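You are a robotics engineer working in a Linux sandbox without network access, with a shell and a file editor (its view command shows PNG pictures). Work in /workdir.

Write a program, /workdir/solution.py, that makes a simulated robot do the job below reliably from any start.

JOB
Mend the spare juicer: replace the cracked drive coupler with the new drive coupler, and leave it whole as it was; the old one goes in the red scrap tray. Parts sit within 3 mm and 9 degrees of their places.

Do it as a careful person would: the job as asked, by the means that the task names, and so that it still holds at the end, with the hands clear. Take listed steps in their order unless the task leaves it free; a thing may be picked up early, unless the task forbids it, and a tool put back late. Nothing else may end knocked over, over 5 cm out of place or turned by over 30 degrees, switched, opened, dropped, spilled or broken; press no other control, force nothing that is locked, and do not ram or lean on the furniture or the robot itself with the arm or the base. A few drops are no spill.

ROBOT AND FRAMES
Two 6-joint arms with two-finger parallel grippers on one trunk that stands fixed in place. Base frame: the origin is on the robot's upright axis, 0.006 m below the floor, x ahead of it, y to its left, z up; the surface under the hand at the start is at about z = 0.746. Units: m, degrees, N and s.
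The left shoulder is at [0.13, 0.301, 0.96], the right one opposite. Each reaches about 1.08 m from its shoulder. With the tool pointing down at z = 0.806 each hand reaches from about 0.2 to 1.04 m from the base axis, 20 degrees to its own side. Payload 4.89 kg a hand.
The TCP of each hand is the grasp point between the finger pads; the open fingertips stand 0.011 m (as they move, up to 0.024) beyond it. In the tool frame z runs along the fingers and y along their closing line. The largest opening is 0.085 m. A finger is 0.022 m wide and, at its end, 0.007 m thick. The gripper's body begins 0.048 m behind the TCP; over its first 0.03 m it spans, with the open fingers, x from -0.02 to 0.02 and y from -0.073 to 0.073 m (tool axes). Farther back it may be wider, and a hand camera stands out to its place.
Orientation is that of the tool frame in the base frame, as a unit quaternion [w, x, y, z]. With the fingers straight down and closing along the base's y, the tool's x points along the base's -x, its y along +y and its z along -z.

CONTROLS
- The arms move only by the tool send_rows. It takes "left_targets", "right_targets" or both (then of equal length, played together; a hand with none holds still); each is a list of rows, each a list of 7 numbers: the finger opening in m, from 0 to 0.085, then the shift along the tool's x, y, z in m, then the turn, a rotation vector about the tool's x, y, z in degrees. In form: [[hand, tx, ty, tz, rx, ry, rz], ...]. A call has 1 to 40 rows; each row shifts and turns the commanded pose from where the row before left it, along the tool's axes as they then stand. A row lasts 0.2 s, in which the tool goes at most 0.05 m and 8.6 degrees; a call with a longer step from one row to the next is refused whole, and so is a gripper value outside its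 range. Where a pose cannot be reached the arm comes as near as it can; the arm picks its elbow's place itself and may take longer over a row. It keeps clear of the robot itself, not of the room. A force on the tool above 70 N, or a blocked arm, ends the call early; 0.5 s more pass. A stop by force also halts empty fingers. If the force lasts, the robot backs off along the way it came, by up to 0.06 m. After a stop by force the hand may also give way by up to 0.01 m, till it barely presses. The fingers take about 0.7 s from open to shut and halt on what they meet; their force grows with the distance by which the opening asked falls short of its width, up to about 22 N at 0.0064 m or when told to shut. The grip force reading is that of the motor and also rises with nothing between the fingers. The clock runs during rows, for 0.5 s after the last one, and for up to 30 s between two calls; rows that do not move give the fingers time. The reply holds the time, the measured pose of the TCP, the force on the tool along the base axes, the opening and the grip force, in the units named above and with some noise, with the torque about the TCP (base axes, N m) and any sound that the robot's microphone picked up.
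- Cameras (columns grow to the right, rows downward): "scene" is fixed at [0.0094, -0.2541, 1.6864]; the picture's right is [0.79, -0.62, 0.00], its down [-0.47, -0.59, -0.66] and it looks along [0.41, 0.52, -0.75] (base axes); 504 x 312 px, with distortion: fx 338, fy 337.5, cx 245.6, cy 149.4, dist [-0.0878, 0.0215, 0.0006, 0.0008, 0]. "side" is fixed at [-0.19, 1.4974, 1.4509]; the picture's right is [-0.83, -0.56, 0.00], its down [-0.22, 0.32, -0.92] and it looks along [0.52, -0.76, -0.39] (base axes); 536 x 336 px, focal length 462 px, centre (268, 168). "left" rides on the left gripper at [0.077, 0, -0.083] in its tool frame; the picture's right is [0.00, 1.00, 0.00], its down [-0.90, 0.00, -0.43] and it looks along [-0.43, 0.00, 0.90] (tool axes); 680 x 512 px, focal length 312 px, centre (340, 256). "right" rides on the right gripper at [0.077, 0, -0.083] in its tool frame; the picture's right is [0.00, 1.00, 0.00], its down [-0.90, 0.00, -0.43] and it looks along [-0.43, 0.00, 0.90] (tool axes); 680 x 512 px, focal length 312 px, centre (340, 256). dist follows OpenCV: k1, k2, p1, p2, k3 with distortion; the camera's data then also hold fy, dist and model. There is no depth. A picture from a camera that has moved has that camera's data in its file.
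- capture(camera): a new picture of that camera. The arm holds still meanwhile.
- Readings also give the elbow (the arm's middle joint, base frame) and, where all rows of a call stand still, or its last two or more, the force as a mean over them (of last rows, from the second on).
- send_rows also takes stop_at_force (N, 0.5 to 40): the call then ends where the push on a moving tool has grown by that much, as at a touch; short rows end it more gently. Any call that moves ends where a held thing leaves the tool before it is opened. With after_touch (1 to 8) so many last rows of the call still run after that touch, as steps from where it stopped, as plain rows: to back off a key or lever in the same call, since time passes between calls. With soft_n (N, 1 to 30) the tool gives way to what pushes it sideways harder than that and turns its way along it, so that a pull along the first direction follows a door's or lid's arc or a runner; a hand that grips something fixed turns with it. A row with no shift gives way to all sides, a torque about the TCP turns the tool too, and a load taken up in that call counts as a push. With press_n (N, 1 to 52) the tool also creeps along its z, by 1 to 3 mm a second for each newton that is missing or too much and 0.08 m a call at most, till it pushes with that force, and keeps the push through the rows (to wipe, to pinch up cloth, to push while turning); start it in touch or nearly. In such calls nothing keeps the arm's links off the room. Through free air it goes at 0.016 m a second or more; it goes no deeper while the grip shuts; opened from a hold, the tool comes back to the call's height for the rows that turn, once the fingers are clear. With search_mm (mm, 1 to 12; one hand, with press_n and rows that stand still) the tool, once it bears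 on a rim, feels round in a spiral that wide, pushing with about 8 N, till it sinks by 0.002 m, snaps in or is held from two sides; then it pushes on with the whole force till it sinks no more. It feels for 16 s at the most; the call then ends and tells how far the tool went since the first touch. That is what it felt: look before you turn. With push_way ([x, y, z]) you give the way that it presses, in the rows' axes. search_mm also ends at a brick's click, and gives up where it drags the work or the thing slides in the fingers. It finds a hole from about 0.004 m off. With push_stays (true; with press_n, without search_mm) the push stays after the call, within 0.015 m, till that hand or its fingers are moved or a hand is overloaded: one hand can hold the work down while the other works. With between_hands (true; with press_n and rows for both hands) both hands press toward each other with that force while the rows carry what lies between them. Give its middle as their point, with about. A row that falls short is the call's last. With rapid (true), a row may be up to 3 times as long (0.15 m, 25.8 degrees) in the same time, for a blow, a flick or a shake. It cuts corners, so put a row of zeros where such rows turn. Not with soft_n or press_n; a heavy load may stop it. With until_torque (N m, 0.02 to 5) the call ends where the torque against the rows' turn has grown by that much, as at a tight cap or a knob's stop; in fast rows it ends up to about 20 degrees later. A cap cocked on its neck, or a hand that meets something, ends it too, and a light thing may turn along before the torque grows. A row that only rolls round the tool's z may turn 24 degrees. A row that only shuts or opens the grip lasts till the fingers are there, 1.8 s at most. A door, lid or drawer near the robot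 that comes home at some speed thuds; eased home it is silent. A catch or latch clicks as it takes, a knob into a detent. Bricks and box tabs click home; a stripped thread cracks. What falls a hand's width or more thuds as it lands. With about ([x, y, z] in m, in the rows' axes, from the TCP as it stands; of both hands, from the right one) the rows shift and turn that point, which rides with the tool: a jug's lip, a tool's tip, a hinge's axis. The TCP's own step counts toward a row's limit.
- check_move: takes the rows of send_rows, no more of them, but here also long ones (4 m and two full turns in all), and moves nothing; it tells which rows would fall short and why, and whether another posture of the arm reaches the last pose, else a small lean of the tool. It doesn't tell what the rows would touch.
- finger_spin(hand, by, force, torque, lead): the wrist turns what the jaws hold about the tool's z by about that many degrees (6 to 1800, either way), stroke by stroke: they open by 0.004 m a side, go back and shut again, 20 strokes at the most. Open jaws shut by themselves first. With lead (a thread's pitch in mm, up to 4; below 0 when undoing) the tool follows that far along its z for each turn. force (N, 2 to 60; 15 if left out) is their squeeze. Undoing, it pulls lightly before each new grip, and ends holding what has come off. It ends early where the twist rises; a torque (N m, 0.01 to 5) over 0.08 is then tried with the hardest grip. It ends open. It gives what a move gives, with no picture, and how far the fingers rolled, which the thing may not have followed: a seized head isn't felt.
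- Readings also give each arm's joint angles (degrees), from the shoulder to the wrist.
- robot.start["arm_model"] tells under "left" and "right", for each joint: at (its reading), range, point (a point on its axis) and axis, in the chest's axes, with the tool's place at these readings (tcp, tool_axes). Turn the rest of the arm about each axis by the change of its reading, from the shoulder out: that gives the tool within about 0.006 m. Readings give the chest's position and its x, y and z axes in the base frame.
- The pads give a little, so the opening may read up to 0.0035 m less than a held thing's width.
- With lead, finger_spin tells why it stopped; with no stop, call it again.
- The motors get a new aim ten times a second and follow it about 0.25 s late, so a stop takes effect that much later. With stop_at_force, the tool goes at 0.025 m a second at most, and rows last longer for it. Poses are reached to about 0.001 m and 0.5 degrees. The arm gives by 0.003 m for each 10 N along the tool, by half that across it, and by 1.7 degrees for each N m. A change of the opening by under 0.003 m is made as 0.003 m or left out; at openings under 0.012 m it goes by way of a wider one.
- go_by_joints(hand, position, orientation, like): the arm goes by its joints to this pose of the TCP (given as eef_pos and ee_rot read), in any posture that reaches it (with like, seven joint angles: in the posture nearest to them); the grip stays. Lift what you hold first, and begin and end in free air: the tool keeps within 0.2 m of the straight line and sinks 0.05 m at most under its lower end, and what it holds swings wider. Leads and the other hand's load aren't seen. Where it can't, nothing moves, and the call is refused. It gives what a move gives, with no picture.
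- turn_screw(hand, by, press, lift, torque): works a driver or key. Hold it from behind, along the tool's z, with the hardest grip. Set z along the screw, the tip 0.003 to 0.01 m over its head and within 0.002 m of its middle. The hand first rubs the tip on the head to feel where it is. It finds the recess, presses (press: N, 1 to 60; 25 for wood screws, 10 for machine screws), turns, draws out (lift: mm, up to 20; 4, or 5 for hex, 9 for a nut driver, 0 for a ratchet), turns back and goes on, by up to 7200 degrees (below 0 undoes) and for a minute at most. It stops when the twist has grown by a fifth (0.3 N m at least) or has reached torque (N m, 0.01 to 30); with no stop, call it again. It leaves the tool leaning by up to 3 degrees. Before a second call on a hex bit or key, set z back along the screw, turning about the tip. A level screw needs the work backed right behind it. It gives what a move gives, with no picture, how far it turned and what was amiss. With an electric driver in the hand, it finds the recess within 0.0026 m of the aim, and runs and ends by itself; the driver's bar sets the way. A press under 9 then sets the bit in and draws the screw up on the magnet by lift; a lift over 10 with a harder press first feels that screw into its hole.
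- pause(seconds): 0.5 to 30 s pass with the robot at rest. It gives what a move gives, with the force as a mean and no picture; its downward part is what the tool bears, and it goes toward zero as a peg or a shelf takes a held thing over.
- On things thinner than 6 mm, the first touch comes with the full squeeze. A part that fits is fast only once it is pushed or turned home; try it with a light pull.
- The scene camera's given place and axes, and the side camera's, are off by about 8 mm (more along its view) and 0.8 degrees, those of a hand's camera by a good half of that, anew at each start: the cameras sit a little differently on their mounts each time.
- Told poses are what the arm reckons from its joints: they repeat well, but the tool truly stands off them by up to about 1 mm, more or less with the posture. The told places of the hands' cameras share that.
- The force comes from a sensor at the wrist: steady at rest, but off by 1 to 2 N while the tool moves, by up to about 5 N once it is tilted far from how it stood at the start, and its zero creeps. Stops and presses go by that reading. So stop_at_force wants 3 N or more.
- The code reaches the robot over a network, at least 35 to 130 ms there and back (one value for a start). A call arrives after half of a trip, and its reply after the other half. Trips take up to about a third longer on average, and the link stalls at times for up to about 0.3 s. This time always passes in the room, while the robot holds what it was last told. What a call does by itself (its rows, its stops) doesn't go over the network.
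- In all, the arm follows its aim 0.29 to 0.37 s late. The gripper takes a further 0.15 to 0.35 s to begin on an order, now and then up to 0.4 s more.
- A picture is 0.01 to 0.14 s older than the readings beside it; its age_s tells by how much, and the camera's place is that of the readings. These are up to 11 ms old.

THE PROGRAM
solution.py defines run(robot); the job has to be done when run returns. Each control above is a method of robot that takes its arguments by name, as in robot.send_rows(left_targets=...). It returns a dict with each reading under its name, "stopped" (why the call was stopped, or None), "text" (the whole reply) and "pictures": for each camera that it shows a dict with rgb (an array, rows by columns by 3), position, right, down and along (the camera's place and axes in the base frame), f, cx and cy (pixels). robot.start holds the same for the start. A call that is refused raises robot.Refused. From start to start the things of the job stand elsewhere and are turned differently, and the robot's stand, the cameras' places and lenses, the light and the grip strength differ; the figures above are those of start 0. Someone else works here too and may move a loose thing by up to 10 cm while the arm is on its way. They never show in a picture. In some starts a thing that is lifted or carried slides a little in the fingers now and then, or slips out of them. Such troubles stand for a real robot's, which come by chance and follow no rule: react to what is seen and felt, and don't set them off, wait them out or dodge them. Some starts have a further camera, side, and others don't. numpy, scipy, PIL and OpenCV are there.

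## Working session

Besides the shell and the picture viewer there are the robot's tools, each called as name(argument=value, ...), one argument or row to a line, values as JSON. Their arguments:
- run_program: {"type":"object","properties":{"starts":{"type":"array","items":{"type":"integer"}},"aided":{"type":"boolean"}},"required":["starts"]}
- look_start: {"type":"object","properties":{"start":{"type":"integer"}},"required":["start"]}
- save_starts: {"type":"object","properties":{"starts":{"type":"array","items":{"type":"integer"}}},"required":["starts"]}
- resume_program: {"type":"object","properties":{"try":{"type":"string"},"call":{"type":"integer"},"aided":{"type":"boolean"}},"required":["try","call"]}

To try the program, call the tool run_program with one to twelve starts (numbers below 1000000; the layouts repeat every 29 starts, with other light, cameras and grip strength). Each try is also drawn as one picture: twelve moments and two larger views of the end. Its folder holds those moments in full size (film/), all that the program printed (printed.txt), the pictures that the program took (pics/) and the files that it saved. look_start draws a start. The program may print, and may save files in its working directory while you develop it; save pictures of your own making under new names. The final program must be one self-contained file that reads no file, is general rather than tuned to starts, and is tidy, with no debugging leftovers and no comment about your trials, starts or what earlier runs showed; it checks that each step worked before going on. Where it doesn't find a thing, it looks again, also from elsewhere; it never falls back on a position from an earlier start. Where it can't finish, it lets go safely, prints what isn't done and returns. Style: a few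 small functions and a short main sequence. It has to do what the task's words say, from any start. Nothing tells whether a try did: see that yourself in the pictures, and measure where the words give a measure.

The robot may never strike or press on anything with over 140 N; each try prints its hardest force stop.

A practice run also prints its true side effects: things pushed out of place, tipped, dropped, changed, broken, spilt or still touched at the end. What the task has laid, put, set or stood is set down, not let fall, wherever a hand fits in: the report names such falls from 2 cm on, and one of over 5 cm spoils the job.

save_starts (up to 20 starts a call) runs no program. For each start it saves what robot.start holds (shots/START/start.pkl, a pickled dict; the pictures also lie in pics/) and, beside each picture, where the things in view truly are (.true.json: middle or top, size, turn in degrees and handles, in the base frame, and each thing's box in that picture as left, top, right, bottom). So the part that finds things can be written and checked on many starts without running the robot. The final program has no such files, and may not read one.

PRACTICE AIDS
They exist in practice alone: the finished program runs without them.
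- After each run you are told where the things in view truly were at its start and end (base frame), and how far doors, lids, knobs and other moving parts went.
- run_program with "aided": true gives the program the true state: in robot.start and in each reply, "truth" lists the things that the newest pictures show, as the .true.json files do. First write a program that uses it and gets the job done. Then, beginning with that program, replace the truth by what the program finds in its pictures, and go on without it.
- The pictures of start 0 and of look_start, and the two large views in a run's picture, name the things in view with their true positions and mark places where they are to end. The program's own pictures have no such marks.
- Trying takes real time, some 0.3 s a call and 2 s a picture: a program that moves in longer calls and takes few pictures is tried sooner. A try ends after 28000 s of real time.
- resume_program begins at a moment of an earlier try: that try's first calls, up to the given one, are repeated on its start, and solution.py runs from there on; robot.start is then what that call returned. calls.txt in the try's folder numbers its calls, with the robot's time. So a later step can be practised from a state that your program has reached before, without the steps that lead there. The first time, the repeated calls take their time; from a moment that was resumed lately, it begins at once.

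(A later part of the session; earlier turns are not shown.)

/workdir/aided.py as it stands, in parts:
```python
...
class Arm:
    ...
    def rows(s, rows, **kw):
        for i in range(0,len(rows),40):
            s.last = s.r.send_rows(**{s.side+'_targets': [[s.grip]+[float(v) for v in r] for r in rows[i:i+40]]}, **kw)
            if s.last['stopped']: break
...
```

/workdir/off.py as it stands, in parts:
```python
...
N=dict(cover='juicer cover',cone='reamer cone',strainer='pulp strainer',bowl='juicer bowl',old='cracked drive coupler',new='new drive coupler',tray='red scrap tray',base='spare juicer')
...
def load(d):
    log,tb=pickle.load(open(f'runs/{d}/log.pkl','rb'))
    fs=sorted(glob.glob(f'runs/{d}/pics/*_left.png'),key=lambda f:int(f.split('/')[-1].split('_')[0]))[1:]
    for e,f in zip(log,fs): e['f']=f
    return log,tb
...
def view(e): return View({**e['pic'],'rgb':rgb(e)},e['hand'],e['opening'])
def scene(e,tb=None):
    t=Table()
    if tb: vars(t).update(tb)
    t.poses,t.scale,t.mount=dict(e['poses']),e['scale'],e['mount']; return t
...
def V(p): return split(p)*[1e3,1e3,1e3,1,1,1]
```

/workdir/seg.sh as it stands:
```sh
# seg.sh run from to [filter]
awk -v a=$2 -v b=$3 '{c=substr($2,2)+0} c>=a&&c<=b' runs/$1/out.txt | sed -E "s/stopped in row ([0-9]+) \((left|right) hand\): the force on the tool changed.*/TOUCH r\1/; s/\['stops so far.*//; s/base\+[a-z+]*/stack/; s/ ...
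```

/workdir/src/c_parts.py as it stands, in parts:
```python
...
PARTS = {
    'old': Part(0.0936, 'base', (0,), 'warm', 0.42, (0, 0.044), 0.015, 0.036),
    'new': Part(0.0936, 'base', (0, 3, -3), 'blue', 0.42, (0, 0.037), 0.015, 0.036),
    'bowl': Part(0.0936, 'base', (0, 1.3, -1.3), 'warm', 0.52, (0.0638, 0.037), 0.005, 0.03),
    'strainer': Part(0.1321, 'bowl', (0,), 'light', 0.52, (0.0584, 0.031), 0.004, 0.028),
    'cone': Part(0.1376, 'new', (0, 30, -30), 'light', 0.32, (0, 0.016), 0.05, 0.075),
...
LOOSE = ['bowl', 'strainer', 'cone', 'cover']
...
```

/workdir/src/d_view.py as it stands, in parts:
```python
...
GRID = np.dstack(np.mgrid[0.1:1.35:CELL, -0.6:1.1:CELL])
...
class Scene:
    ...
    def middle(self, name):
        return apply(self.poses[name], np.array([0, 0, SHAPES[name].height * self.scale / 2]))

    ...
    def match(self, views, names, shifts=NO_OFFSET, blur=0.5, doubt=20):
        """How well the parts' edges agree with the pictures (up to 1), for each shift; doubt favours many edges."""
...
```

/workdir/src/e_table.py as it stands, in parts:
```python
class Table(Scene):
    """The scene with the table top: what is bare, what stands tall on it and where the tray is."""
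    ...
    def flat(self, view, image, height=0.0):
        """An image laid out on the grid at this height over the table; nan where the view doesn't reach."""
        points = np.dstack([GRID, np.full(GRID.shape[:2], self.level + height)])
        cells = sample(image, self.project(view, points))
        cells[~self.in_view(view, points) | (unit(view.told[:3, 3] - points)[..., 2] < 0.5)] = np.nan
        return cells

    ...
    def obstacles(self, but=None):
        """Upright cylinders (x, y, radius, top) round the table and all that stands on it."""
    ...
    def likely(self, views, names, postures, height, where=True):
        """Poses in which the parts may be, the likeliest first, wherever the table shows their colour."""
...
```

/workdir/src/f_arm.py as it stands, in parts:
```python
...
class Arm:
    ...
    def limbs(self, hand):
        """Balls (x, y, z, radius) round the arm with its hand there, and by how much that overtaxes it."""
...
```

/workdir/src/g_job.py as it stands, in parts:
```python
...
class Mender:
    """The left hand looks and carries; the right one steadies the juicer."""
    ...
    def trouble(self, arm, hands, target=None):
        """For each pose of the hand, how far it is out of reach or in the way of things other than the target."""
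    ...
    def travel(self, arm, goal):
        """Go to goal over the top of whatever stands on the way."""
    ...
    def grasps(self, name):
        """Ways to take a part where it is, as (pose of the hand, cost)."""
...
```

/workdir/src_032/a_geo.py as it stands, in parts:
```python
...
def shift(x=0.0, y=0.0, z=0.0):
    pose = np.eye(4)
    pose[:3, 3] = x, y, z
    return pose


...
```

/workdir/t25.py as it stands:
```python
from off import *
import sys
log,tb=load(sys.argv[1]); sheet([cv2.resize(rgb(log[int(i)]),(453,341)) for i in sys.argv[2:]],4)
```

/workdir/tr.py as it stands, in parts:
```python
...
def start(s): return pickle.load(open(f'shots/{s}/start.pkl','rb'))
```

```bash
cd /workdir; python3 rep.py 033 low; grep -H -B3 -A3 "passed its limit" runs/033_start30{00,10}/out.txt | sed -E 's/ +/ /g; s/runs.033_//; s/.out.txt//' | cut -c1-230
```

```text
3000 |new c118['stops so far: 1, the hardest at 70 N'] 21.4 -9.2 |bow 12.3 13.9 5.7 |str 5.2 |con 6.1 |cov 6. # bas51 bow74 bowH64 cal56 con48 conH43 cov56 covH41 new67 newH49 old61 oldH56 str76 strH69
3001 |new 22.3 -2.1 |bow 5.4 |str 5.9 |con 6.8 |cov 5.5 # bas54 bow76 bowH64 cal58 con41 conH51 cov56 covH44 new76 newH55 old64 oldH53 str81 strH75
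3002 |new 18.6 -7.6 |bow 13.3 14. 6.9 |str 6. |con 6.7 |cov 5.9 # bas51 bow75 bowH65 cal59 con45 conH54 cov64 covH52 new75 newH50 old59 oldH51 str82 strH79
3003 <sea new c38> <sea new c148> |new 18.7 -0.8 |bow 5.8 |str 5.7 |con 6.4 |cov 6.5 # bas51 bow77 bowH61 cal57 con57 conH49 cov60 covH41 new76 newH50 old64 oldH61 str77 strH73
3004 T1255 <sea new c115> |new 22. -0.8 |bow 5.4 |str 5.6 |con 6.5 |cov 5.9 # bas46 bow73 bowH66 cal50 con43 conH41 cov51 covH42 new74 newH56 old70 oldH56 str76 strH73
3005 |new 4.2 -1.9 |bow 5. |str 4.5 |con 7.2 |cov 6.4 # bas46 bow75 bowH63 cal48 con44 conH45 cov55 covH36 new75 newH48 old61 oldH52 str75 strH73
3006 |new 24.5 -1.1 |bow 13.3 6. |str 5.6 |con 6.5 |cov 5.8 # bas48 bow68 bowH56 cal57 con43 conH39 cov57 covH39 new69 newH43 old56 oldH53 str79 strH71
3007 |new 24.5 -0.6 |bow 5.7 |str 5.8 |con 7.1 |cov 5.9 # bas48 bow74 bowH64 cal59 con51 conH50 cov68 covH43 new70 newH56 old69 oldH54 str79 strH76
3008 |new 23.1 -1.8 |bow 5.5 <rec str c149> <sea str c153> |str 5.7 T50 <sea con c188> |con <rec Non c211> <sea con c214> |con <rec Non c238> <sea con c241> |con 15.1..(6)..29.1 <rec Non c288> <sea con c291> |con 12. 28.3 27.7 <rec Non c326> <sea con c329> <sea con c348> |con 27.5..(7)..9. |cov 14.7..(8)..15. <rec Non c441> <sea cov c444> |cov 15.8..(8)..15. <rec Non c498> <sea cov c501> |cov 15.3..(8)..14.8 <rec Non # bas2 bow73 bowH68 cal53 con42 conH38 cov64 covH37 new73 newH53 old63 oldH53 str76 strH77
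3009 |new 4.2 -2.7 |bow 12.5 5.1 |str 5.5 |con 6.3 |cov 5.8 # bas50 bow74 bowH61 cal59 con46 conH53 cov61 covH47 new76 newH53 old67 oldH56 str80 strH75
3010 |new c119['stops so far: 1, the hardest at 70 N'] 23.3 -4.7 <sea bow c129> |bow 5.9 |str 5.2 |con 6.2 |cov 5.9 # bas50 bow6 bowH68 cal58 con51 conH49 cov61 covH45 new75 newH59 old67 oldH56 str79 strH77
3011 |new 24. -5.2 |bow 13...(4)..5.3 |str 5.8 |con 25.1..(4)..7.9 |cov 6. # bas51 bow76 bowH68 cal56 con50 conH46 cov56 covH42 new69 newH57 old64 oldH60 str78 strH72
start3000-326 c116 l 13 [502.8 285.1 914.1 -0.2 -0.2 156.8] F [ 1.2 0. -3.9] o 16.3 28.9 stopped in row 7 (left hand): the force on the tool changed by as much as was as 
start3000-326 c116 felt left [ 0.2 -0.1 21.4]
start3000-329 c117 l 10 [503.6 285. 896.8 -0.1 -0.3 156.8] F [-0.1 0.5 13.3] o 16.3 29.1 
start3000:331 c118 l 40 [504.1 284.7 889.5 -0.3 -0.8 156.8] F [-4.3 -1. 1. ] o 16.3 28.6 stopped in row 10 (left hand): the force on the tool passed its limit at 70 N (t ['stops so far: 1, the hardest at 70 N']
start3000-334 c119 l 10 [504.2 284.7 889.5 -0.1 -0.7 156.8] F [-4.8 -1.1 3.8] o 16.3 29.0 ['stops so far: 1, the hardest at 70 N']
start3000-334 c119 felt press [-9.2]
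start3000-336 c120 l 1 [504.2 284.7 889.5 -0.1 -0.7 156.8] F [-0.3 -0.5 1. ] o 36.4 0.1 ['stops so far: 1, the hardest at 70 N']
--
start3010-319 c117 l 13 [ 580.2 220.4 912.5 0.5 0.2 -137.9] F [ 0.8 0.2 -3.5] o 16.0 48.5 stopped in row 7 (left hand): the force on the tool changed by as much as was as 
start3010-319 c117 felt left [ 0.3 0.4 23.3]
start3010-322 c118 l 10 [ 580.5 220.1 895. 0.1 0.1 -138.1] F [-4. -0.5 16. ] o 16.0 48.8 
start3010:323 c119 l 40 [ 581.4 220.4 890.5 0.3 -0.1 -137.9] F [-2.5 -1. 0.6] o 16.0 49.7 stopped in row 4 (left hand): the force on the tool passed its limit at 70 N (th ['stops so far: 1, the hardest at 70 N']
start3010-325 c120 l 10 [ 581.4 220.4 890.5 0.3 -0.1 -137.9] F [-0.2 1. 2.8] o 16.0 48.8 ['stops so far: 1, the hardest at 70 N']
start3010-325 c120 felt press [-4.7]
start3010-327 c121 l 1 [ 581.1 220.4 889.6 0.3 -0.1 -137.9] F [0.1 0.1 0.2] o 35.5 0.0 ['stops so far: 1, the hardest at 70 N']
```

```bash
cd /workdir && ./seg.sh 033_start3008 120 200 'fit|rec|>|felt|hold|DROP' | head -70
```

```text
c122 felt press [-1.8]
c124 > confirm ('new',)
c126 fit p36 new 0.73 [569.8 283.6 835.5 -0. 0. -170.6] ERR new [0.8 -0.4 0.9] yaw -1.6 tilt 0.0/0
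c126 rec True ERR new [0.8 -0.4 0.9] yaw -1.6 tilt 0.0/0
c128 fit p37 stack 0.68 [570. 283.9 736.9 -0. 0. -169.6] ERR base [1. -0.1 0.9] yaw 0.4 tilt 0.0/0
c128 rec True ERR base [1. -0.1 0.9] yaw 0.4 tilt 0.0/0
c128 > locate ('bowl',)
c130 fit p38 bowl 0.74 [759.5 59.9 737.2 -0. 0. -169.4] ERR bowl [0.5 0.1 0.7] yaw -0.4 tilt 0.0/0
c130 rec True ERR bowl [0.5 0.1 0.7] yaw -0.4 tilt 0.0/0
c130 > pick ('bowl',)
c130 > grip ('bowl',)
c132 felt left [0.2 -0.2 -0.3]
c135 fit p39 bowl 0.69 [760.8 60.2 775.9 1.1 -0.2 -168.7] ERR bowl [0.8 -0.4 0.3] yaw 0.3 tilt 1.1/1
c135 hold [-1.6 66.3 -53.4 -1.1 0.5 0.8]
c135 > seat bowl
c137 fit p40 bowl 0.70 [569.1 283.4 913.2 -0.3 -0.1 -169.8] ERR bowl [1.1 -0.1 0.8] yaw 0.2 tilt 0.3/0
c137 hold [-1.4 66.3 -53.3 -1. 0.4 0.7]
c139 felt left [-0.2 0.6 5.5]
c141 > confirm ('bowl',)
c143 fit p41 bowl 0.73 [569.2 284.5 835.5 -0. 0. -169.6] ERR bowl [0.2 -0.3 1. ] yaw 0.4 tilt 0.0/0
c143 rec True ERR bowl [0.2 -0.3 1. ] yaw 0.4 tilt 0.0/0
c143 > locate ('strainer',)
c145 fit p42 strainer 0.77 [641.3 450.9 737.7 -0. 0. -169.6] ERR strainer [0.3 -0.1 1.2] yaw -3.6 tilt 0.0/0
c145 rec True ERR strainer [0.3 -0.1 1.2] yaw -3.6 tilt 0.0/0
c145 > pick ('strainer',)
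c145 > grip ('strainer',)
c147 felt left [0.3 -0.3 0.5]
c149 > recover strainer
c153 > locate ('strainer',)
c153 > search ('strainer',)
c157 fit p44 strainer 0.66 [642.1 455. 738.3 0.1 -1.6 -169.6] ERR strainer [-0.4 -0. 1.8] yaw -4.6 tilt 1.6/0
c159 fit p45 strainer 0.77 [642.1 455.1 737.5 0. 0. -169.6] ERR strainer [0.1 0.1 1. ] yaw -4.6 tilt 0.0/0
c159 rec True ERR strainer [0.1 0.1 1. ] yaw -4.6 tilt 0.0/0
c159 > pick ('strainer',)
c159 > grip ('strainer',)
c161 felt left [0.6 0.1 -0.1]
c164 fit p46 strainer 0.79 [643. 454.9 777.8 -0.3 0.2 -169.6] ERR strainer [0. -0. 1.3] yaw -6.6 tilt 0.4/0
c164 hold [-0.4 61.7 -45.9 0.1 -0.3 -0. ]
c164 > seat strainer
c166 fit p47 strainer 0.79 [569.5 284.6 914. -0.2 0.1 -169.6] ERR strainer [0.6 -0.3 0.5] yaw -6.6 tilt 0.2/0
c166 hold [-0.4 62. -45.7 0.2 -0.4 -0. ]
c168 felt left [0.5 0.2 5.7]
c170 > confirm ('strainer',)
c172 fit p48 strainer 0.76 [569.4 284.6 875.9 -0. 0. -169.6] ERR strainer [0.4 -0.4 1.4] yaw -6.6 tilt 0.0/0
c172 rec True ERR strainer [0.4 -0.4 1.4] yaw -6.6 tilt 0.0/0
c172 > locate ('cone',)
c174 fit p49 cone 0.68 [459.7 300.9 739.3 -0. 0. -169.7] ERR cone [-0.3 -0.1 2.9] yaw 0.3 tilt 0.0/0
c174 rec True ERR cone [-0.3 -0.1 2.9] yaw 0.3 tilt 0.0/0
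c174 > pick ('cone',)
c174 > grip ('cone',)
c177 felt left [0.1 0.2 -0.9]
c180 fit p50 cone 0.41 [458.6 301. 779.4 -0. 0.5 -169.9] ERR cone [-1.1 0. 3. ] yaw 0.1 tilt 0.5/0
c180 hold [6.3 0.1 -23.7 0. -20.4 -0.1]
c180 > park cone
c183 fit p51 cone 0.39 [490.5 420.1 807.2 -0.4 1.1 -169.4] ERR cone [0. 0.3 1.7] yaw -0.4 tilt 1.2/1
c183 hold [6.8 0.2 -24.5 0.3 -21.8 0.3]
c184 felt left [-0.1 0.1 16.5]
c186 > confirm ('cone',)
c188 fit p52 cone 0.63 [490.9 420.4 738.4 -0. 0. -168.9] ERR cone [-0.1 0.4 1.9] yaw 0.1 tilt 0.0/0
c188 rec True ERR cone [-0.1 0.4 1.9] yaw 0.1 tilt 0.0/0
c188 > locate ('cone',)
c188 > search ('cone',)
c192 fit p54 cone 0.83 [492. 421.8 739.3 3.7 -4. -168.4] ERR cone [-1. -0.1 2.7] yaw 0.6 tilt 5.5/0
c194 fit p55 cone 0.63 [491.2 420.5 738.2 -0. -0. -168.8] ERR cone [0.2 0.5 1.8] yaw 0.2 tilt 0.0/0
c194 rec True ERR cone [0.2 0.5 1.8] yaw 0.2 tilt 0.0/0
c194 > pick ('cone',)
c194 > grip ('cone',)
c196 felt left [-0.4 0.1 0.7]
c199 fit p56 cone 0.52 [490.8 420.5 777.4 -0.2 1.4 -168.4] ERR cone [1.5 -0.3 0.9] yaw 0.6 tilt 1.4/0
c199 hold [-0.3 -0.2 -27.6 0. -1.1 0.3]
```

```bash
cd /workdir && ./seg.sh 033_start3008 172 178 | head -14; echo ...; ./seg.sh 033_start3008 199 275 'fit|>|felt|hold|TROU' | grep -v -E "> (locate|pick|grip|confirm|search)" | cut -c1-120 | head -50; python3 - <<'E'
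from off import *
log,tb=load('033_start3008'); last=None
for i,e in enumerate(log[:90]):
    if i>40:
        s=[(k,np.round(1e3*np.array(e['truth'][N[k]]['centre'])).tolist(),e['truth'][N[k]]['yaw'],e['truth'][N[k]]['tilt']) for k in ('base','bowl','strainer')]
        if s!=last: print(i,e['held'],s)
        last=s
E
```

```text
c172 fit p48 strainer 0.76 [569.4 284.6 875.9 -0. 0. -169.6] ERR strainer [0.4 -0.4 1.4] yaw -6.6 tilt 0.0/0
c172 rec True ERR strainer [0.4 -0.4 1.4] yaw -6.6 tilt 0.0/0
c172 > locate ('cone',)
c173 l 9 [459.9 301. 880.6 -0. 0. -169.4] F [0.4 -0.2 0.7] o 84.8 0.1 
c174 fit p49 cone 0.68 [459.7 300.9 739.3 -0. 0. -169.7] ERR cone [-0.3 -0.1 2.9] yaw 0.3 tilt 0.0/0
c174 rec True ERR cone [-0.3 -0.1 2.9] yaw 0.3 tilt 0.0/0
c174 > pick ('cone',)
c174 > grip ('cone',)
c175 TROUBLE 50
c176 l 9 [439.5 297.4 811.7 3.3 -19.5 -169.4] F [1.5 -0.4 0.7] o 74.8 0.1 
c177 l 15 [456.8 300.6 763.6 3.8 -19.5 -169.5] F [1.1 -0.6 0.9] o 74.8 0.0 
c177 felt left [0.1 0.2 -0.9]
c178 l 1 [456.8 300.6 763.8 3.6 -19.6 -169.9] F [1.1 -0.7 1.1] o 52.7 50.7 
...
c199 fit p56 cone 0.52 [490.8 420.5 777.4 -0.2 1.4 -168.4] ERR cone [1.5 -0.3 0.9] yaw 0.6 tilt 1.4/0
c199 hold [-0.3 -0.2 -27.6 0. -1.1 0.3]
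c199 > seat cone
c201 fit p57 cone 0.42 [570.6 282.8 926.9 -1.1 -0.2 -170.7] ERR cone [0.5 0.3 1.4] yaw -0.7 tilt 1.1/2
c201 hold [0.3 0.6 -26.8 1.1 -1.3 -0.9]
c202 > park cone
c204 fit p58 cone 0.52 [490.2 421.3 806.2 1.1 -0.1 -168.6] ERR cone [1.1 -0.3 1.7] yaw 0.4 tilt 1.2/2
c204 hold [-0.3 -0. -27.3 0. -0.9 0.3]
c205 felt left [-0.5 -0. 15.6]
c209 fit p59 cone 0.63 [489.8 420.3 738.2 -0. 0. -168.7] ERR cone [0.8 0.3 1.8] yaw 0.3 tilt 0.0/0
c211 fit p60 stack 0.53 [577.5 284. 736.9 -0. 0. -169.2] ERR base [5.5 -1. 0.9] yaw 1.8 tilt 0.0/0
c211 > recover None
c218 fit p62 cone 0.83 [491.2 421.6 739.6 4.2 -5. -168.9] ERR cone [-0.3 -0.5 3. ] yaw 0.1 tilt 6.5/0
c220 fit p63 cone 0.62 [491.6 421.6 739.3 4.2 -5. -167.8] ERR cone [0.1 -0.4 2.6] yaw 1.2 tilt 6.5/0
c222 felt left [0.2 0.5 -0.4]
c225 fit p64 cone 0.48 [488.5 421.1 777. -0.4 1.7 -168.6] ERR cone [0.3 0.3 1.5] yaw 0.4 tilt 1.7/0
c225 hold [2.8 0.7 -27. 3.2 -7.2 -0.9]
c225 > seat cone
c227 fit p65 cone 0.38 [576.9 282.9 926.5 -0.5 -0.3 -169.4] ERR cone [0.7 0.2 2. ] yaw -0.4 tilt 0.6/2
c227 hold [2.9 0.8 -26.3 3.9 -7.3 -1.4]
c228 > park cone
c231 fit p66 cone 0.43 [490.3 420.9 806.3 1. 0. -168.8] ERR cone [0.3 0.4 1.8] yaw 0.2 tilt 1.0/2
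c231 hold [2.4 0.2 -26.7 2.8 -7.2 -0.7]
c232 felt left [1. -0.5 15.7]
c236 fit p67 cone 0.64 [491. 419.7 738. -0. 0. -167.6] ERR cone [-0. -0.3 1.6] yaw 0.4 tilt 0.0/0
c238 fit p68 stack 0.53 [577.2 283.8 736.9 -0. 0. -169.3] ERR base [5.2 -1.2 0.9] yaw 1.7 tilt 0.0/0
c238 > recover None
c245 fit p70 cone 0.83 [492.1 420.9 739.4 4.1 -4.3 -168.1] ERR cone [-1. -1.1 2.8] yaw -0.1 tilt 6.0/0
c247 fit p71 cone 0.63 [490.8 419.7 738.5 -0. 0. -168.1] ERR cone [-0.2 -0.3 2. ] yaw -0.1 tilt 0.0/0
c249 felt left [-0.4 -0.3 0.5]
c252 fit p72 cone 0.53 [490.6 419.6 776.7 -0.5 1.4 -167.4] ERR cone [1.3 0.8 0.2] yaw 1.6 tilt 1.5/0
c252 hold [-0.8 -0.1 -28.1 0.3 -1.3 0.6]
c252 > seat cone
c254 fit p73 cone 0.44 [576.7 283.7 926.3 0.8 0.3 -169.9] ERR cone [0.8 0.3 0.9] yaw 0.1 tilt 0.8/2
c254 hold [-0.3 -0.1 -27.7 -0.6 -1.6 -0.1]
c256 felt left [-0.2 -0.9 15.1]
c258 fit p74 cone 0.45 [578.3 285.2 916.4 0.2 0.1 -169.4] ERR cone [1.3 0. 0.9] yaw 0.6 tilt 0.2/2
c258 hold [-0.3 -0.2 -27.4 -0.7 -1.5 0. ]
c260 felt left [-0.4 0.1 27.5]
c262 fit p75 cone 0.52 [578.3 284. 925.4 -0.4 -0.4 -139.4] ERR cone [1.1 1.2 0.9] yaw 0.6 tilt 0.5/2
c262 hold [-0.6 -0.3 -27.8 -0.2 -1.3 -0.1]
c264 felt left [-0.3 -0. 27.1]
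c266 fit p76 cone 0.43 [576.6 284.4 925.6 0.8 1. 161.4] ERR cone [1.1 0. 0.2] yaw 0.4 tilt 1.3/1
c266 hold [0. -0.6 -28.3 -0.9 -2. 0.3]
c268 felt left [-0. -0.6 27.3]
c270 fit p77 cone 0.48 [577.5 283. 927.2 -2.2 -0.3 -178.4] ERR cone [0.3 0.1 1.7] yaw -0.4 tilt 2.2/2
c270 hold [0.3 0.7 -26.3 1.2 -1.7 -8.8]
c272 felt left [0.8 -0.3 30.2]
c274 fit p78 cone 0.53 [578. 284.2 925.4 1.4 0.2 -138.6] ERR cone [0.1 0.5 2. ] yaw 0.4 tilt 1.4/2
c274 hold [-0.2 0.1 -26.5 0.1 -0.7 -8. ]
41 None [('base', [569.0, 284.0, 796.0], -80.0, 0), ('bowl', [554.0, 282.0, 863.0], -80.0, 0), ('strainer', [641.0, 451.0, 754.0], -76.0, 0)]
43 None [('base', [569.0, 284.0, 796.0], -80.0, 0), ('bowl', [554.0, 282.0, 863.0], -80.0, 0), ('strainer', [642.0, 455.0, 754.0], -75.0, 0)]
46 strainer [('base', [569.0, 284.0, 796.0], -80.0, 0), ('bowl', [554.0, 282.0, 863.0], -80.0, 0), ('strainer', [643.0, 455.0, 794.0], -73.0, 0)]
47 strainer [('base', [569.0, 284.0, 796.0], -80.0, 0), ('bowl', [554.0, 282.0, 863.0], -80.0, 0), ('strainer', [569.0, 285.0, 931.0], -73.0, 0)]
48 None [('base', [569.0, 284.0, 796.0], -80.0, 0), ('bowl', [554.0, 282.0, 863.0], -80.0, 0), ('strainer', [569.0, 285.0, 892.0], -73.0, 0)]
51 cone [('base', [572.0, 285.0, 796.0], -81.0, 0), ('bowl', [559.0, 281.0, 867.0], -77.0, 5), ('strainer', [575.0, 285.0, 896.0], -73.0, 5)]
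```

```bash
cd /workdir && ./seg.sh 033_start3008 178 184 | grep -v fit; python3 - <<'E'
from off import *
import pickle
log,tb=load('033_start3008'); e=log[50]
class R: start=pickle.load(open('shots/0/start.pkl','rb'))
m=Mender(R); m.table=T=scene(e,tb); m.held='cone'; m.in_hand=e['in_hand']; m.left.grip=0
m.left.hand=lambda: e['hand']
m.left.move=lambda *g,**k:[print(V(p)) for p in g]
m.travel(m.left,log[51]['hand'])
print(T.obstacles('cone')[-8:]*1e3)
e=log[49]; m.table=T=scene(e,tb); m.held=None; m.left.grip=.075
for h,c in m.grasps('cone'):
    t=m.trouble(m.left,[h],T.middle('cone'))[0]
    if t<0.09: print(V(h),'cost %.1f trouble %.0f strain %.0f'%(c,1e3*t,1e3*m.left.limbs(h)[1]))
E
python3 t25.py 033_start3008 49 50 51 60
```

```text
c178 l 1 [456.8 300.6 763.8 3.6 -19.6 -169.9] F [1.1 -0.7 1.1] o 52.7 50.7 
c179 l 8 [456.5 300.7 803.9 3.6 -19.6 -169.9] F [0.9 -1. -0.1] o 52.7 51.1 
c180 hold [6.3 0.1 -23.7 0. -20.4 -0.1]
c180 > park cone
c182 l 10 [488.2 419.9 832.5 3.8 -20.2 -169.6] F [1.3 -0.6 0.3] o 52.7 50.5 
c183 hold [6.8 0.2 -24.5 0.3 -21.8 0.3]
c184 l 24 [487.5 419.8 763.9 3.8 -20.2 -169.6] F [1.2 -1. 0.8] o 52.7 50.1 TOUCH r20
c184 felt left [-0.1 0.1 16.5]
[ 456.5   300.7   907.24    3.59  -19.57 -169.86]
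[ 467.6   329.17  907.24    3.58  -19.59 -169.8 ]
[ 476.63  358.63  901.38    3.61  -19.71 -169.74]
[ 483.53  388.92  881.38    3.68  -19.93 -169.68]
[ 488.2   419.9   861.38    3.8   -20.24 -169.62]
[ 488.2   419.9   832.5     3.8   -20.24 -169.62]
[[ 380.34 -237.97   95.    771.91]
 [ 569.96  283.9    72.61  856.91]
 [ 377.93 -237.77   21.75  804.08]
 [ 569.23  284.47   69.98  891.99]
 [ 486.55  269.31   18.    862.78]
 [ 569.41  284.62   71.03  910.59]
 [ 550.39   30.33   69.98  810.33]
 [ 569.96  283.9    21.75  898.62]]
[ 463.04  301.49  763.21   -3.69   19.66 -169.38] cost 3.1 trouble 84 strain 0
[ 461.56  301.22  763.61   -1.84    9.83 -169.38] cost 1.6 trouble 79 strain 0
[ 460.03  300.93  763.74   -0.      0.   -169.38] cost 0.4 trouble 63 strain 0
[ 458.51  300.65  763.61    1.84   -9.83 -169.38] cost 1.6 trouble 58 strain 0
[ 457.03  300.37  763.21    3.69  -19.66 -169.38] cost 3.1 trouble 51 strain 0
[ 455.65  300.11  762.55    5.53  -29.49 -169.38] cost 4.9 trouble 48 strain 0
[ 454.39  299.87  761.66    7.37  -39.31 -169.38] cost 7.1 trouble 45 strain 0
[ 453.31  299.67  760.56    9.22  -49.14 -169.38] cost 9.6 trouble 43 strain 0
[ 452.43  299.51  759.28   11.06  -58.97 -169.38] cost 12.4 trouble 41 strain 0
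[458.61 308.53 759.28 -58.97 -11.06 -79.38] cost 12.9 trouble 52 strain 0
[458.77 307.65 760.56 -49.14  -9.22 -79.38] cost 10.0 trouble 59 strain 0
[458.98 306.57 761.66 -39.31  -7.37 -79.38] cost 7.5 trouble 68 strain 0
[459.21 305.32 762.55 -29.49  -5.53 -79.38] cost 5.4 trouble 77 strain 0
[459.47 303.93 763.21 -19.66  -3.69 -79.38] cost 3.5 trouble 87 strain 0
[459.47 303.93 763.21 -19.66  -3.69 100.62] cost 3.5 trouble 87 strain 0
[459.21 305.32 762.55 -29.49  -5.53 100.62] cost 5.4 trouble 77 strain 0
[458.98 306.57 761.66 -39.31  -7.37 100.62] cost 7.5 trouble 68 strain 0
[458.77 307.65 760.56 -49.14  -9.22 100.62] cost 10.0 trouble 59 strain 0
[458.61 308.53 759.28 -58.97 -11.06 100.62] cost 12.9 trouble 52 strain 0
```

View /workdir/pics/m.png

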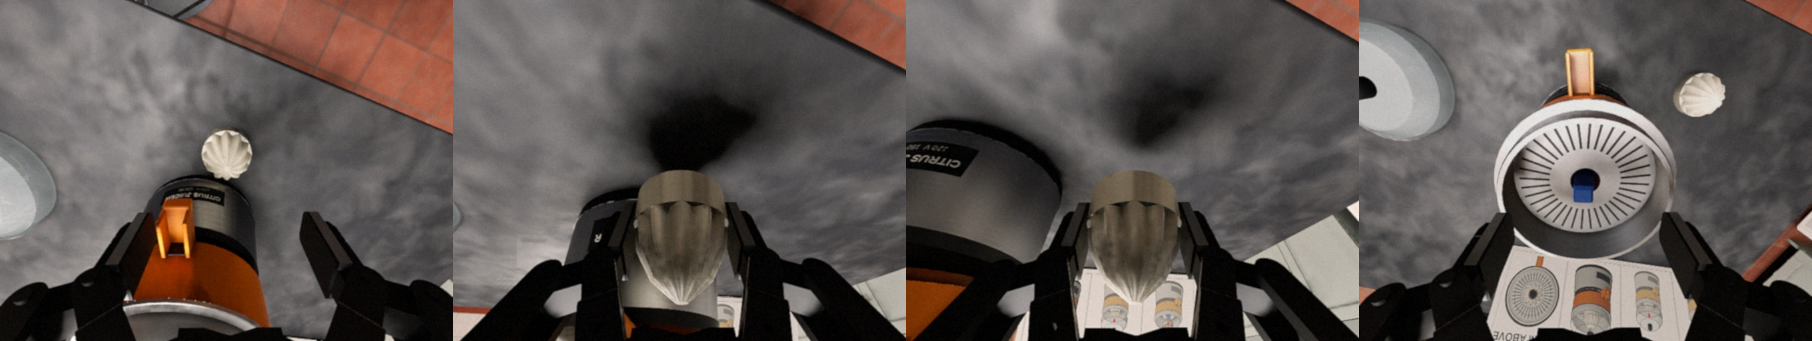

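```bash
cd /workdir && grep -n -B4 -A4 "TROUBLE 1255" runs/033_start3004/out.txt | sed -E 's/ +/ /g' | cut -c1-150; grep -c NOREACH runs/033_start30*/out.txt | tr '\n' ' ' | sed 's/runs.033_start//g; s/.out.txt//g'; echo; ./seg.sh 033_start3004 0 120 'calib|tray|>|fit' | cut -c1-130; echo; ./seg.sh 033_start3003 0 45 'calib|tray|>|fit' | cut -c1-130;  ./seg.sh 033_start3003 140 156 'calib|tray|>|fit' | cut -c1-130
```

```text
68- 20 c72 NOREACH row 3: joint 3 at its end (1 is at the shoulder); short by 0
69- 20 c73 NOREACH row 3: joint 3 at its end (1 is at the shoulder); short by 0
70- 20 c74 NOREACH row 3: joint 3 at its end (1 is at the shoulder); short by 0
71- 20 c75 NOREACH row 3: joint 3 at its end (1 is at the shoulder); short by 0
72: 20 c75 TROUBLE 1255
73- 28 c76 l 36 [ 878.3 246. 1166.8 -1.5 -7.8 -168.1] F [0.5 0.5 0.1] o 85.3 0.1 
74- 32 c77 l 21 [ 420.2 480.1 1209.9 0.1 -0. 179.9] F [ 0.7 -0.5 0.1] o 85.3 0.0 
75- 37 c79 l 18 [ 420.9 79.6 1209.2 0.1 -0. 179.9] F [0.5 0.2 0.7] o 85.3 0.0 
76- 40 c81 l 12 [ 660. 81.1 1210.5 0.1 -10. -179.9] F [-0.4 -0.2 0. ] o 85.3 0.0 
3000:0 3001:0 3002:0 3003:0 3004:72 3005:0 3006:0 3007:0 3008:0 3009:0 3010:0 3011:0 
c99 fit p10 strainer+cover+bowl 0.10 [1200.9 139.8 855.4 -0. 0. 0. ] ERR strainer [376.9 62.8 -14.3] yaw -26.0 tilt 0.0/0
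c99 fit p10 strainer+cover+bowl 0.11 [1153.9 173.2 903.5 -0. 0. 0. ] ERR strainer [329.9 96.2 33.8] yaw -26.0 tilt 0.0/0
c99 fit p10 strainer+cover+bowl 0.13 [1181.4 124.3 840.7 -0. 0. 0. ] ERR strainer [357.4 47.3 -29. ] yaw -26.0 tilt 0.0/0
c99 calib 0.720 [3.8] [-0. 18.1 16.6 0.7 0.4 0.2]
c115 fit p17 strainer+cover+bowl 0.50 [831.3 78.2 857.8 -0. 0. 0. ] ERR strainer [7.3 1.2 -11.9] yaw -26.0 tilt 0.0/0
c115 fit p17 strainer+cover+bowl 0.48 [827.1 67.5 860.4 -0. 0. 0. ] ERR strainer [3.1 -9.5 -9.3] yaw -26.0 tilt 0.0/0
c115 fit p17 strainer+cover+bowl 0.44 [814.7 76. 858. -0. 0. 0. ] ERR strainer [-9.3 -1. -11.7] yaw -26.0 tilt 0.0/0
c115 calib 0.988 [50.3] [5.8 -0.3 -0.2 0. 0.2 0.3]
c115 tray True [488.8 -61.2] [0.489, -0.06, 0.755]
c115 > search ('new',)
c115 fit p17 new 0.64 [920.6 316.8 740.2 -0.3 0.1 142.1] ERR new [0.6 -2. -0.5] yaw 4.1 tilt 0.3/0
c117 fit p18 new 0.77 [919.8 317.6 739.8 -0. 0. 137.9] ERR new [-0.2 -1.4 -0.8] yaw -0.1 tilt 0.0/0
c117 > locate ('cover',)
c119 fit p19 stack 0.46 [822.9 76.9 740.3 -0. 0. 116.3] ERR base [-1.1 -0.1 -0.3] yaw 0.3 tilt 0.0/0
c119 > pick ('cover',)
c119 > grip ('cover',)

c18 fit p6 strainer+cover+bowl 0.58 [724.5 62. 881.7 -0. 0. 0. ] ERR strainer [0.5 -8. 5. ] yaw -34.0 tilt 0.0/0
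c18 fit p6 strainer+cover+bowl 0.56 [715.5 69.3 878.1 -0. 0. 0. ] ERR strainer [-8.5 -0.7 1.4] yaw -34.0 tilt 0.0/0
c18 fit p6 strainer+cover+bowl 0.54 [722.8 77.3 881.8 -0. 0. 0. ] ERR strainer [-1.2 7.3 5.1] yaw -34.0 tilt 0.0/0
c18 calib 1.064 [57.3] [2.8 5.7 1.7 0.3 0.4 0.3]
c18 tray True [471.3 -71.2] [0.471, -0.071, 0.751]
c18 > search ('new',)
c18 fit p6 new 0.64 [1056.8 326.4 736.7 -0.4 -0.3 87.9] ERR new [-0.4 -1.3 1.4] yaw 2.9 tilt 0.5/0
c38 fit p13 strainer+cover+bowl 0.59 [724.7 62. 881.9 -0. 0. 0. ] ERR strainer [0.7 -8. 5.3] yaw -34.0 tilt 0.0/0
c38 fit p13 strainer+cover+bowl 0.57 [715.2 69.6 878. -0. 0. 0. ] ERR strainer [-8.8 -0.4 1.3] yaw -34.0 tilt 0.0/0
c38 fit p13 strainer+cover+bowl 0.52 [722.5 77.2 881.7 -0. 0. 0. ] ERR strainer [-1.5 7.2 5. ] yaw -34.0 tilt 0.0/0
c38 calib 1.065 [57.1] [2.8 4.8 2.5 0.2 0.4 0.3]
c38 tray False None [0.471, -0.071, 0.751]
c38 tray True [472.5 -72.5] [0.471, -0.071, 0.751]
c38 > search ('new',)
c38 fit p13 new 0.68 [1057.8 326.6 735.2 -0.2 -0.5 172.2] ERR new [0.5 -1.3 -0. ] yaw -2.8 tilt 0.6/0
c41 fit p14 new 0.78 [1056.5 327.2 735.1 -0. 0. 175.9] ERR new [-0.5 -0.8 -0.1] yaw 0.9 tilt 0.0/0
c41 > locate ('cover',)
c43 fit p15 stack 0.51 [723.6 69.8 735. -0. 0. 124. ] ERR base [-0.4 -0.2 -0.2] yaw 0.0 tilt 0.0/0
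c43 > pick ('cover',)
c43 > grip ('cover',)
c140 fit p40 new 0.59 [578.9 59.3 806.3 -0.3 0.5 124.7] ERR new [0.2 -0.5 0.1] yaw -0.3 tilt 0.6/1
c143 > confirm ('new',)
c146 fit p41 new 0.77 [579.1 59.5 735. -0. 0. 124.6] ERR new [0.1 -0.5 -0.2] yaw -0.4 tilt 0.0/0
c146 > locate ('new',)
c148 fit p42 base 0.67 [723.6 70. 735. -0. 0. 124.8] ERR base [-0.4 0. -0.2] yaw 0.8 tilt 0.0/0
c148 > search ('new',)
c152 fit p44 new 0.77 [579.2 59.9 735.3 0.5 -0. 130.3] ERR new [0.2 -0.4 0.1] yaw 5.3 tilt 0.5/0
c154 fit p45 new 0.80 [578.9 59.7 735.1 -0. 0. 123.8] ERR new [-0.1 -0.3 -0.1] yaw -1.2 tilt 0.0/0
c154 > pick ('new',)
c154 > grip ('new',)
```

```bash
cd /workdir && ./seg.sh 033_start3011 170 205 'fit|felt' | cut -c1-125; for d in runs/033_*; do grep -B3 "felt press" $d/out.txt | sed -E 's/ +/ /g; s/\[ /[/g; s/ \]/]/g' | awk '/ l /{printf "z%s F%s g%s | ", $7, $14, $17} /felt press/{print $5}'; done
```

```text
c171 fit p47 cone 0.65 [580.6 269.5 735.2 -0. 0. -176.9] ERR cone [0.6 -0.5 1.2] yaw 0.1 tilt 0.0/0
c173 felt left [0.2 -0.5 -0.3]
c176 fit p48 cone 0.60 [580.2 269. 775.4 0.1 0.7 -177. ] ERR cone [0.5 -0.1 1.4] yaw 0.0 tilt 0.7/0
c178 fit p49 cone 0.49 [517.6 109.9 924.5 -0.4 0. -177.7] ERR cone [0.7 0.1 0.4] yaw -0.7 tilt 0.4/1
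c180 felt left [-0.2 -0.3 25.1]
c182 fit p50 cone 0.46 [516.9 111.8 926.1 0.6 -0. -177. ] ERR cone [0.9 -0.5 1.1] yaw 0.0 tilt 0.6/1
c184 felt left [0.3 0.5 26.7]
c186 fit p51 cone 0.51 [516.6 111.3 926.3 -0.4 -0.3 -147.8] ERR cone [0.4 0.5 1.3] yaw 0.2 tilt 0.5/1
c188 felt left [1.3 -0.3 26. ]
c190 fit p52 cone 0.51 [516.4 112.1 926.3 0. 0.2 152.2] ERR cone [0.5 0. 1.2] yaw 0.2 tilt 0.2/0
c192 felt left [1. -0.3 7.9]
c196 fit p53 cone 0.50 [519.5 110.5 882.8 -0. 0. -177.4] ERR cone [0.5 -0.5 0.7] yaw -0.4 tilt 0.0/2
c198 fit p54 cover 0.71 [580. -119.9 734. -0. 0. -176.8] ERR cover [0. 0.1 -0.1] yaw 0.2 tilt 0.0/0
c200 felt left [0.1 0. 0.7]
c203 fit p55 cover 0.56 [579.6 -119.8 774.2 -0.1 0.2 -176.8] ERR cover [-0.2 0.2 0.2] yaw 0.2 tilt 0.2/0
c205 fit p56 cover 0.42 [518.7 110.6 955.5 0.2 -0.1 -177.7] ERR cover [-0.4 -0.5 0.4] yaw 0.3 tilt 0.2/0
z896.8 F13.3] g29.1 | z889.5 F1.] g28.6 | z889.5 F3.8] g29.0 | [-9.2]
z885. F19.9] g56.9 | z883.5 F51.8] g56.6 | z883.8 F0.8] g56.3 | [-2.1]
z884.3 F21.4] g26.5 | z877.4 F51.4] g26.6 | z877.4 F0.5] g27.4 | [-7.6]
z785.3 F-0.2] g80.4 | [-98.7]
z891.9 F21.8] g80.9 | z890.8 F50.5] g80.9 | z891. F3.5] g80.5 | [-0.8]
z882.6 F19.5] g97.3 | z882.3 F51.5] g97.3 | z882.4 F2.1] g97.9 | [-0.8]
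z880.2 F22.7] g76.4 | z880.2 F50.7] g76.9 | z880.3 F2.4] g76.6 | [-1.9]
z918.5 F20.7] g80.9 | z904.1 F53.4] g80.4 | z904.2 F2.1] g80.8 | [-1.1]
z906.3 F19.4] g92.6 | z891.1 F52.1] g92.9 | z891. F3.] g93.0 | [-0.6]
z892.1 F14.8] g51.8 | z886.7 F53.9] g51.7 | z886.7 F2.2] g51.5 | [-1.8]
z887.4 F21.4] g96.7 | z886.5 F49.9] g97.0 | z886.7 F0.7] g97.5 | [-2.7]
z895. F16.] g48.8 | z890.5 F0.6] g49.7 | z890.5 F2.8] g48.8 | [-4.7]
z906.2 F21.3] g67.4 | z882.9 F52.7] g67.9 | z882.9 F3.] g67.3 | [-5.2]
```

```bash
cd /workdir && ./seg.sh 033_start3003 19 22 | cut -c1-130; ./seg.sh 033_start3003 39 40; ./seg.sh 033_start3003 126 140 | grep -v rec; ./seg.sh 033_start3011 116 122 ' l '; python3 - <<'E'
from off import *
log,tb=load('033_start3011'); last=None
for i,e in enumerate(log):
    if i>30:
        s=[(k,np.round(1e3*np.array(e['truth'][N[k]]['centre'])).tolist(),e['truth'][N[k]]['yaw'],e['truth'][N[k]]['tilt']) for k in ('base','new')]
        if s!=last: print(i,e['held'],s)
        last=s
E
python3 t25.py 033_start3004 0 1 2 3
```

```text
c20 l 24 [1032.2 319.5 1029.4 -2.8 -23.7 86.9] F [-0.6 0.1 -0.3] o 85.1 0.0 
c21 l 24 [419.5 476.9 1210. 0.1 0.1 -179.9] F [-0.1 0.2 -0.1] o 85.1 0.1 
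c22 l 3 [419.5 480.4 1210.2 0.1 0.1 -180. ] F [0.2 -0.1 -0.1] o 85.1 0.1 
c40 l 24 [1040.3 327.9 840. -2.2 -24.2 172.1] F [-0.1 0.3 -0.1] o 85.1 0.1 
c126 l 14 [723.2 69.5 900.4 -0.1 -0.1 125. ] F [0. 0. 0.1] o 85.1 0.1 
c127 fit p37 base 0.67 [723.7 70. 735. -0. 0. 124.8] ERR base [-0.3 0. -0.2] yaw 0.8 tilt 0.0/0
c129 l 17 [1039.7 327.6 839.6 -2.4 -23.8 85.6] F [-0.3 0.7 0. ] o 85.1 0.1 
c130 l 3 [1038.8 328.2 840.4 -2.1 -23.8 86.1] F [-0.1 0.9 -0.4] o 85.1 0.1 
c131 fit p38 new 0.76 [1056.8 327.3 734.8 -0. 0. 88. ] ERR new [-0.2 -0.7 -0.4] yaw 3.0 tilt 0.0/0
c131 > pick ('new',)
c131 > grip ('new',)
c133 l 18 [1025.3 328.8 828.9 -1.5 -30.1 177.7] F [0.3 0.7 -0.2] o 36.4 0.1 
c134 l 15 [1050.3 327.9 784.7 -0.8 -30.1 178.2] F [-0.2 1.3 -0.1] o 36.4 0.0 
c134 felt left [-0.1 0.4 -0.5]
c135 l 1 [1050.3 327.9 784.7 -0.8 -30. 178.2] F [-0.1 1. -0.3] o 16.0 80.7 
c136 l 8 [1050.4 327.6 825. -0.8 -30. 178.2] F [-0.3 1.2 -1.4] o 16.0 80.6 
c137 fit p39 new 0.50 [1058. 327.2 774.3 -0.1 -1.2 88. ] ERR new [0.3 -0.8 -0.9] yaw -1.0 tilt 1.2/0
c137 hold [18.8 0.3 -47.7 0.1 -28.8 -90.2]
c137 > park new
c139 l 24 [574.3 56.6 855.6 16.7 -23.6 -145. ] F [-0.1 -0.1 -0.1] o 16.0 80.5 
c140 fit p40 new 0.59 [578.9 59.3 806.3 -0.3 0.5 124.7] ERR new [0.2 -0.5 0.1] yaw -0.3 tilt 0.6/1
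c140 hold [19.2 0.5 -45.7 0. -29.5 -90.3]
c116 l 3 [516.5 111.3 923.2 0.7 -1. -177.6] F [0.1 1. -0.7] o 16.0 68.0 
c117 l 13 [516.4 111.5 906.2 0.7 -1. -177.6] F [0.3 0.2 0.9] o 16.0 67.6 TOUCH r7
c118 l 10 [516.4 111.4 906.2 0.8 -1. -177.6] F [-3.4 2.6 21.3] o 16.0 67.4 
c119 l 40 [518.3 111. 882.9 0.8 -1.7 -177.5] F [-5.3 8.2 52.7] o 16.0 67.9 
c120 l 10 [518.3 111.1 882.9 0.8 -1.8 -177.5] F [3.6 0.6 3. ] o 16.0 67.3 
c121 l 1 [518.3 111.1 882.9 0.7 -1.7 -177.5] F [0.6 0.3 -0.9] o 36.3 0.0 
c122 l 7 [515.9 110.7 930.7 0.8 -1. -177.5] F [0.5 0.5 -1.4] o 36.3 0.1 
31 None [('base', [517.0, 112.0, 795.0], -87.0, 0), ('new', [440.0, 398.0, 768.0], 12.0, 0)]
32 new [('base', [517.0, 112.0, 795.0], -87.0, 0), ('new', [439.0, 398.0, 808.0], 12.0, 0)]
33 new [('base', [517.0, 112.0, 795.0], -87.0, 0), ('new', [516.0, 113.0, 907.0], 3.0, 1)]
34 None [('base', [517.0, 112.0, 795.0], -87.0, 0), ('new', [518.0, 111.0, 869.0], 3.0, 3)]
50 cone [('base', [517.0, 112.0, 795.0], -87.0, 0), ('new', [518.0, 111.0, 869.0], 3.0, 2)]
```

View /workdir/pics/m.png

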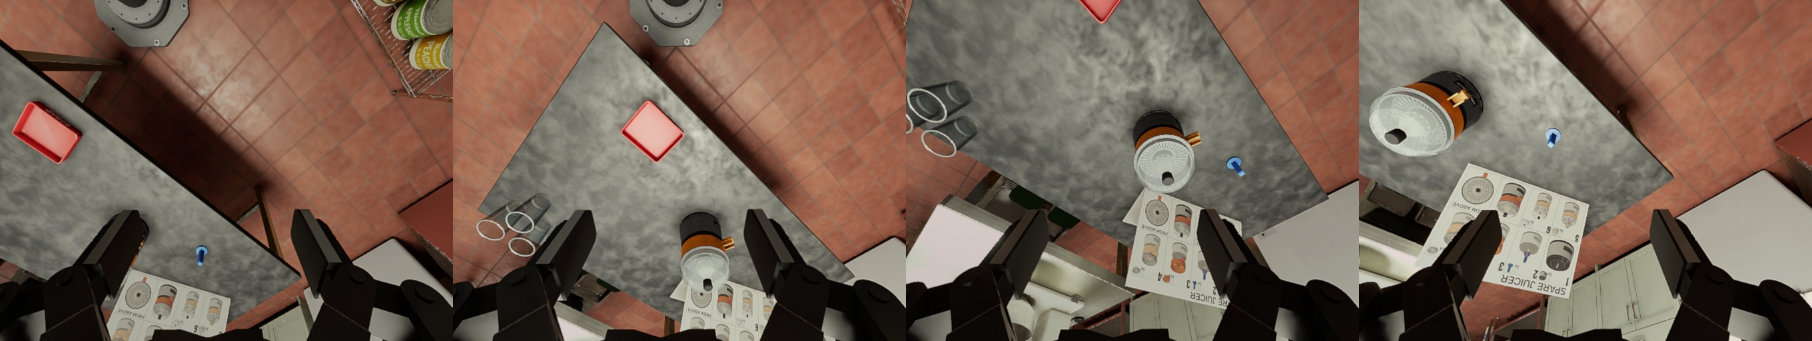

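```bash
cd /workdir && cat > t46.py <<'E'
from off import *
import sys,os
from collections import Counter
C=Counter(); rows=[]
for d in sorted(sum([glob.glob(f'runs/{r}_*') for r in ('023','029','030','031','032','033')],[])):
    run=os.path.basename(d)
    try: log,tb=load(run)
    except Exception: continue
    if N['new'] in log[-1]['truth']: C[log[-1]['truth'][N['new']]['tilt']]+=1
    if run[:3] in('031','032'): continue
    T=Table(); far=[view(e) for e in log[:4]]; h=PARTS['strainer'].seat*T.scale
    c=np.array(log[3]['truth'][N['strainer']]['centre'][:2])
    logs=np.array([T.flat(v,v.log,h) for v in far]); near=norm(GRID-c,axis=2)<0.03
    G=T.likely(far,['strainer'],[shift(z=T.level+h)],h)
    sc=[]
    for g in G[:12]:
        T.poses={'strainer':g}; sc.append((T.match(far,['strainer'],blur=2)[0],norm(g[:2,3]-c)<0.03))
    rows.append((np.nanmedian((logs[...,1]+logs[...,2])[:,near]),run,max([s for s,t in sc if t]+[0]),max([s for s,t in sc if not t]+[0])))
print(C)
for r in sorted(rows)[:8]: print('light %.2f %s true %.2f false %.2f'%r)
for r in sorted(rows,key=lambda r:r[2]-r[3])[:8]: print('light %.2f %s true %.2f false %.2f'%r)
E
python3 t46.py
```

```text
Counter({0: 44, 1: 7, 3: 1, 4: 1, 2: 1})
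light 0.86 033_start3004 true 0.00 false 0.18
light 0.97 030_start2008 true 0.33 false 0.19
light 1.01 030_start2011 true 0.38 false 0.15
light 1.08 029_start26 true 0.35 false 0.21
light 1.25 029_start24 true 0.36 false 0.25
light 1.25 030_start24 true 0.36 false 0.25
light 1.26 023_start1065 true 0.38 false 0.17
light 1.28 023_start1061 true 0.39 false 0.21
light 0.86 033_start3004 true 0.00 false 0.18
light 1.37 029_start25 true 0.36 false 0.36
light 1.51 029_start28 true 0.34 false 0.26
light 1.55 023_start1020 true 0.35 false 0.28
light 1.36 023_start1043 true 0.37 false 0.29
light 1.50 030_start2005 true 0.33 false 0.25
light 1.37 030_start2010 true 0.39 false 0.29
light 1.25 030_start24 true 0.36 false 0.25
```

```bash
cd /workdir && cat > t47.py <<'E'
from off import *
import sys,os
from collections import defaultdict
R=defaultdict(list)
for d in sorted(sum([glob.glob(f'runs/{r}_*') for r in ('023','029','030','033')],[])):
    run=os.path.basename(d)
    try: log,tb=load(run)
    except Exception: continue
    done=set()
    for e in log[7:]:
        if e['held'] or 'new' not in e['poses']: continue
        for k in LOOSE+['new']:
            if k in done or k in e['stack'] or N[k] not in e['truth']: continue
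            c=np.array(e['truth'][N[k]]['centre'])
            if norm(e['hand'][:2,3]-c[:2])>0.04 or c[2]>0.8: continue
            done.add(k); T=scene(e,tb); v=view(e); L=T.flat(v,v.log,0.02)-T.white; r,g,b=np.moveaxis(np.nan_to_num(L,nan=0),-1,0)
            near=norm(GRID-c[:2],axis=2)<0.03
            fs={'light':[('b+g',b+g),('b-r',b-r)],'blue':[('b-r',b-r)],'warm':[('r-b',r-b),('g-b',g-b)]}[PARTS[k].colour]
            for n,f in fs: R[k,n].append((round(float(ndimage.grey_erosion(f,footprint=ndimage.generate_binary_structure(2,1))[near].max()),2),run[9:]))
            if k=='cone': R['table','b+g'].append((-round(float(np.nanpercentile((L[...,1]+L[...,2])[T.bare],75)),2),run[9:]))
for k,v in R.items(): print(k,*sorted(v)[:4],'median',sorted(v)[len(v)//2][0])
E
python3 t47.py
```

```text
('new', 'b-r') (1.0, '2002') (1.03, '2010') (1.08, '21') (1.12, '2003') median 1.38
('cover', 'b+g') (1.32, '3004') (1.43, '3005') (1.45, '26') (1.46, '22') median 1.79
('cover', 'b-r') (0.01, '1043') (0.01, '1052') (0.01, '2009') (0.01, '23') median 0.04
('cone', 'b+g') (0.96, '3004') (0.99, '21') (1.06, '1065') (1.09, '22') median 1.56
('cone', 'b-r') (-0.18, '2003') (-0.15, '20') (-0.14, '20') (-0.14, '3006') median -0.07
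('table', 'b+g') (-1.17, '1043') (-1.16, '28') (-1.07, '2001') (-0.96, '2017') median -0.64
('strainer', 'b+g') (0.82, '3000') (1.32, '2008') (1.4, '3004') (1.57, '2009') median 1.98
('strainer', 'b-r') (-0.07, '2007') (-0.03, '2009') (-0.03, '3000') (-0.02, '21') median 0.01
('bowl', 'r-b') (1.07, '24') (1.1, '1046') (1.22, '1052') (1.22, '2005') median 1.72
('bowl', 'g-b') (0.42, '1052') (0.43, '1046') (0.49, '2005') (0.55, '1034') median 1.07
```

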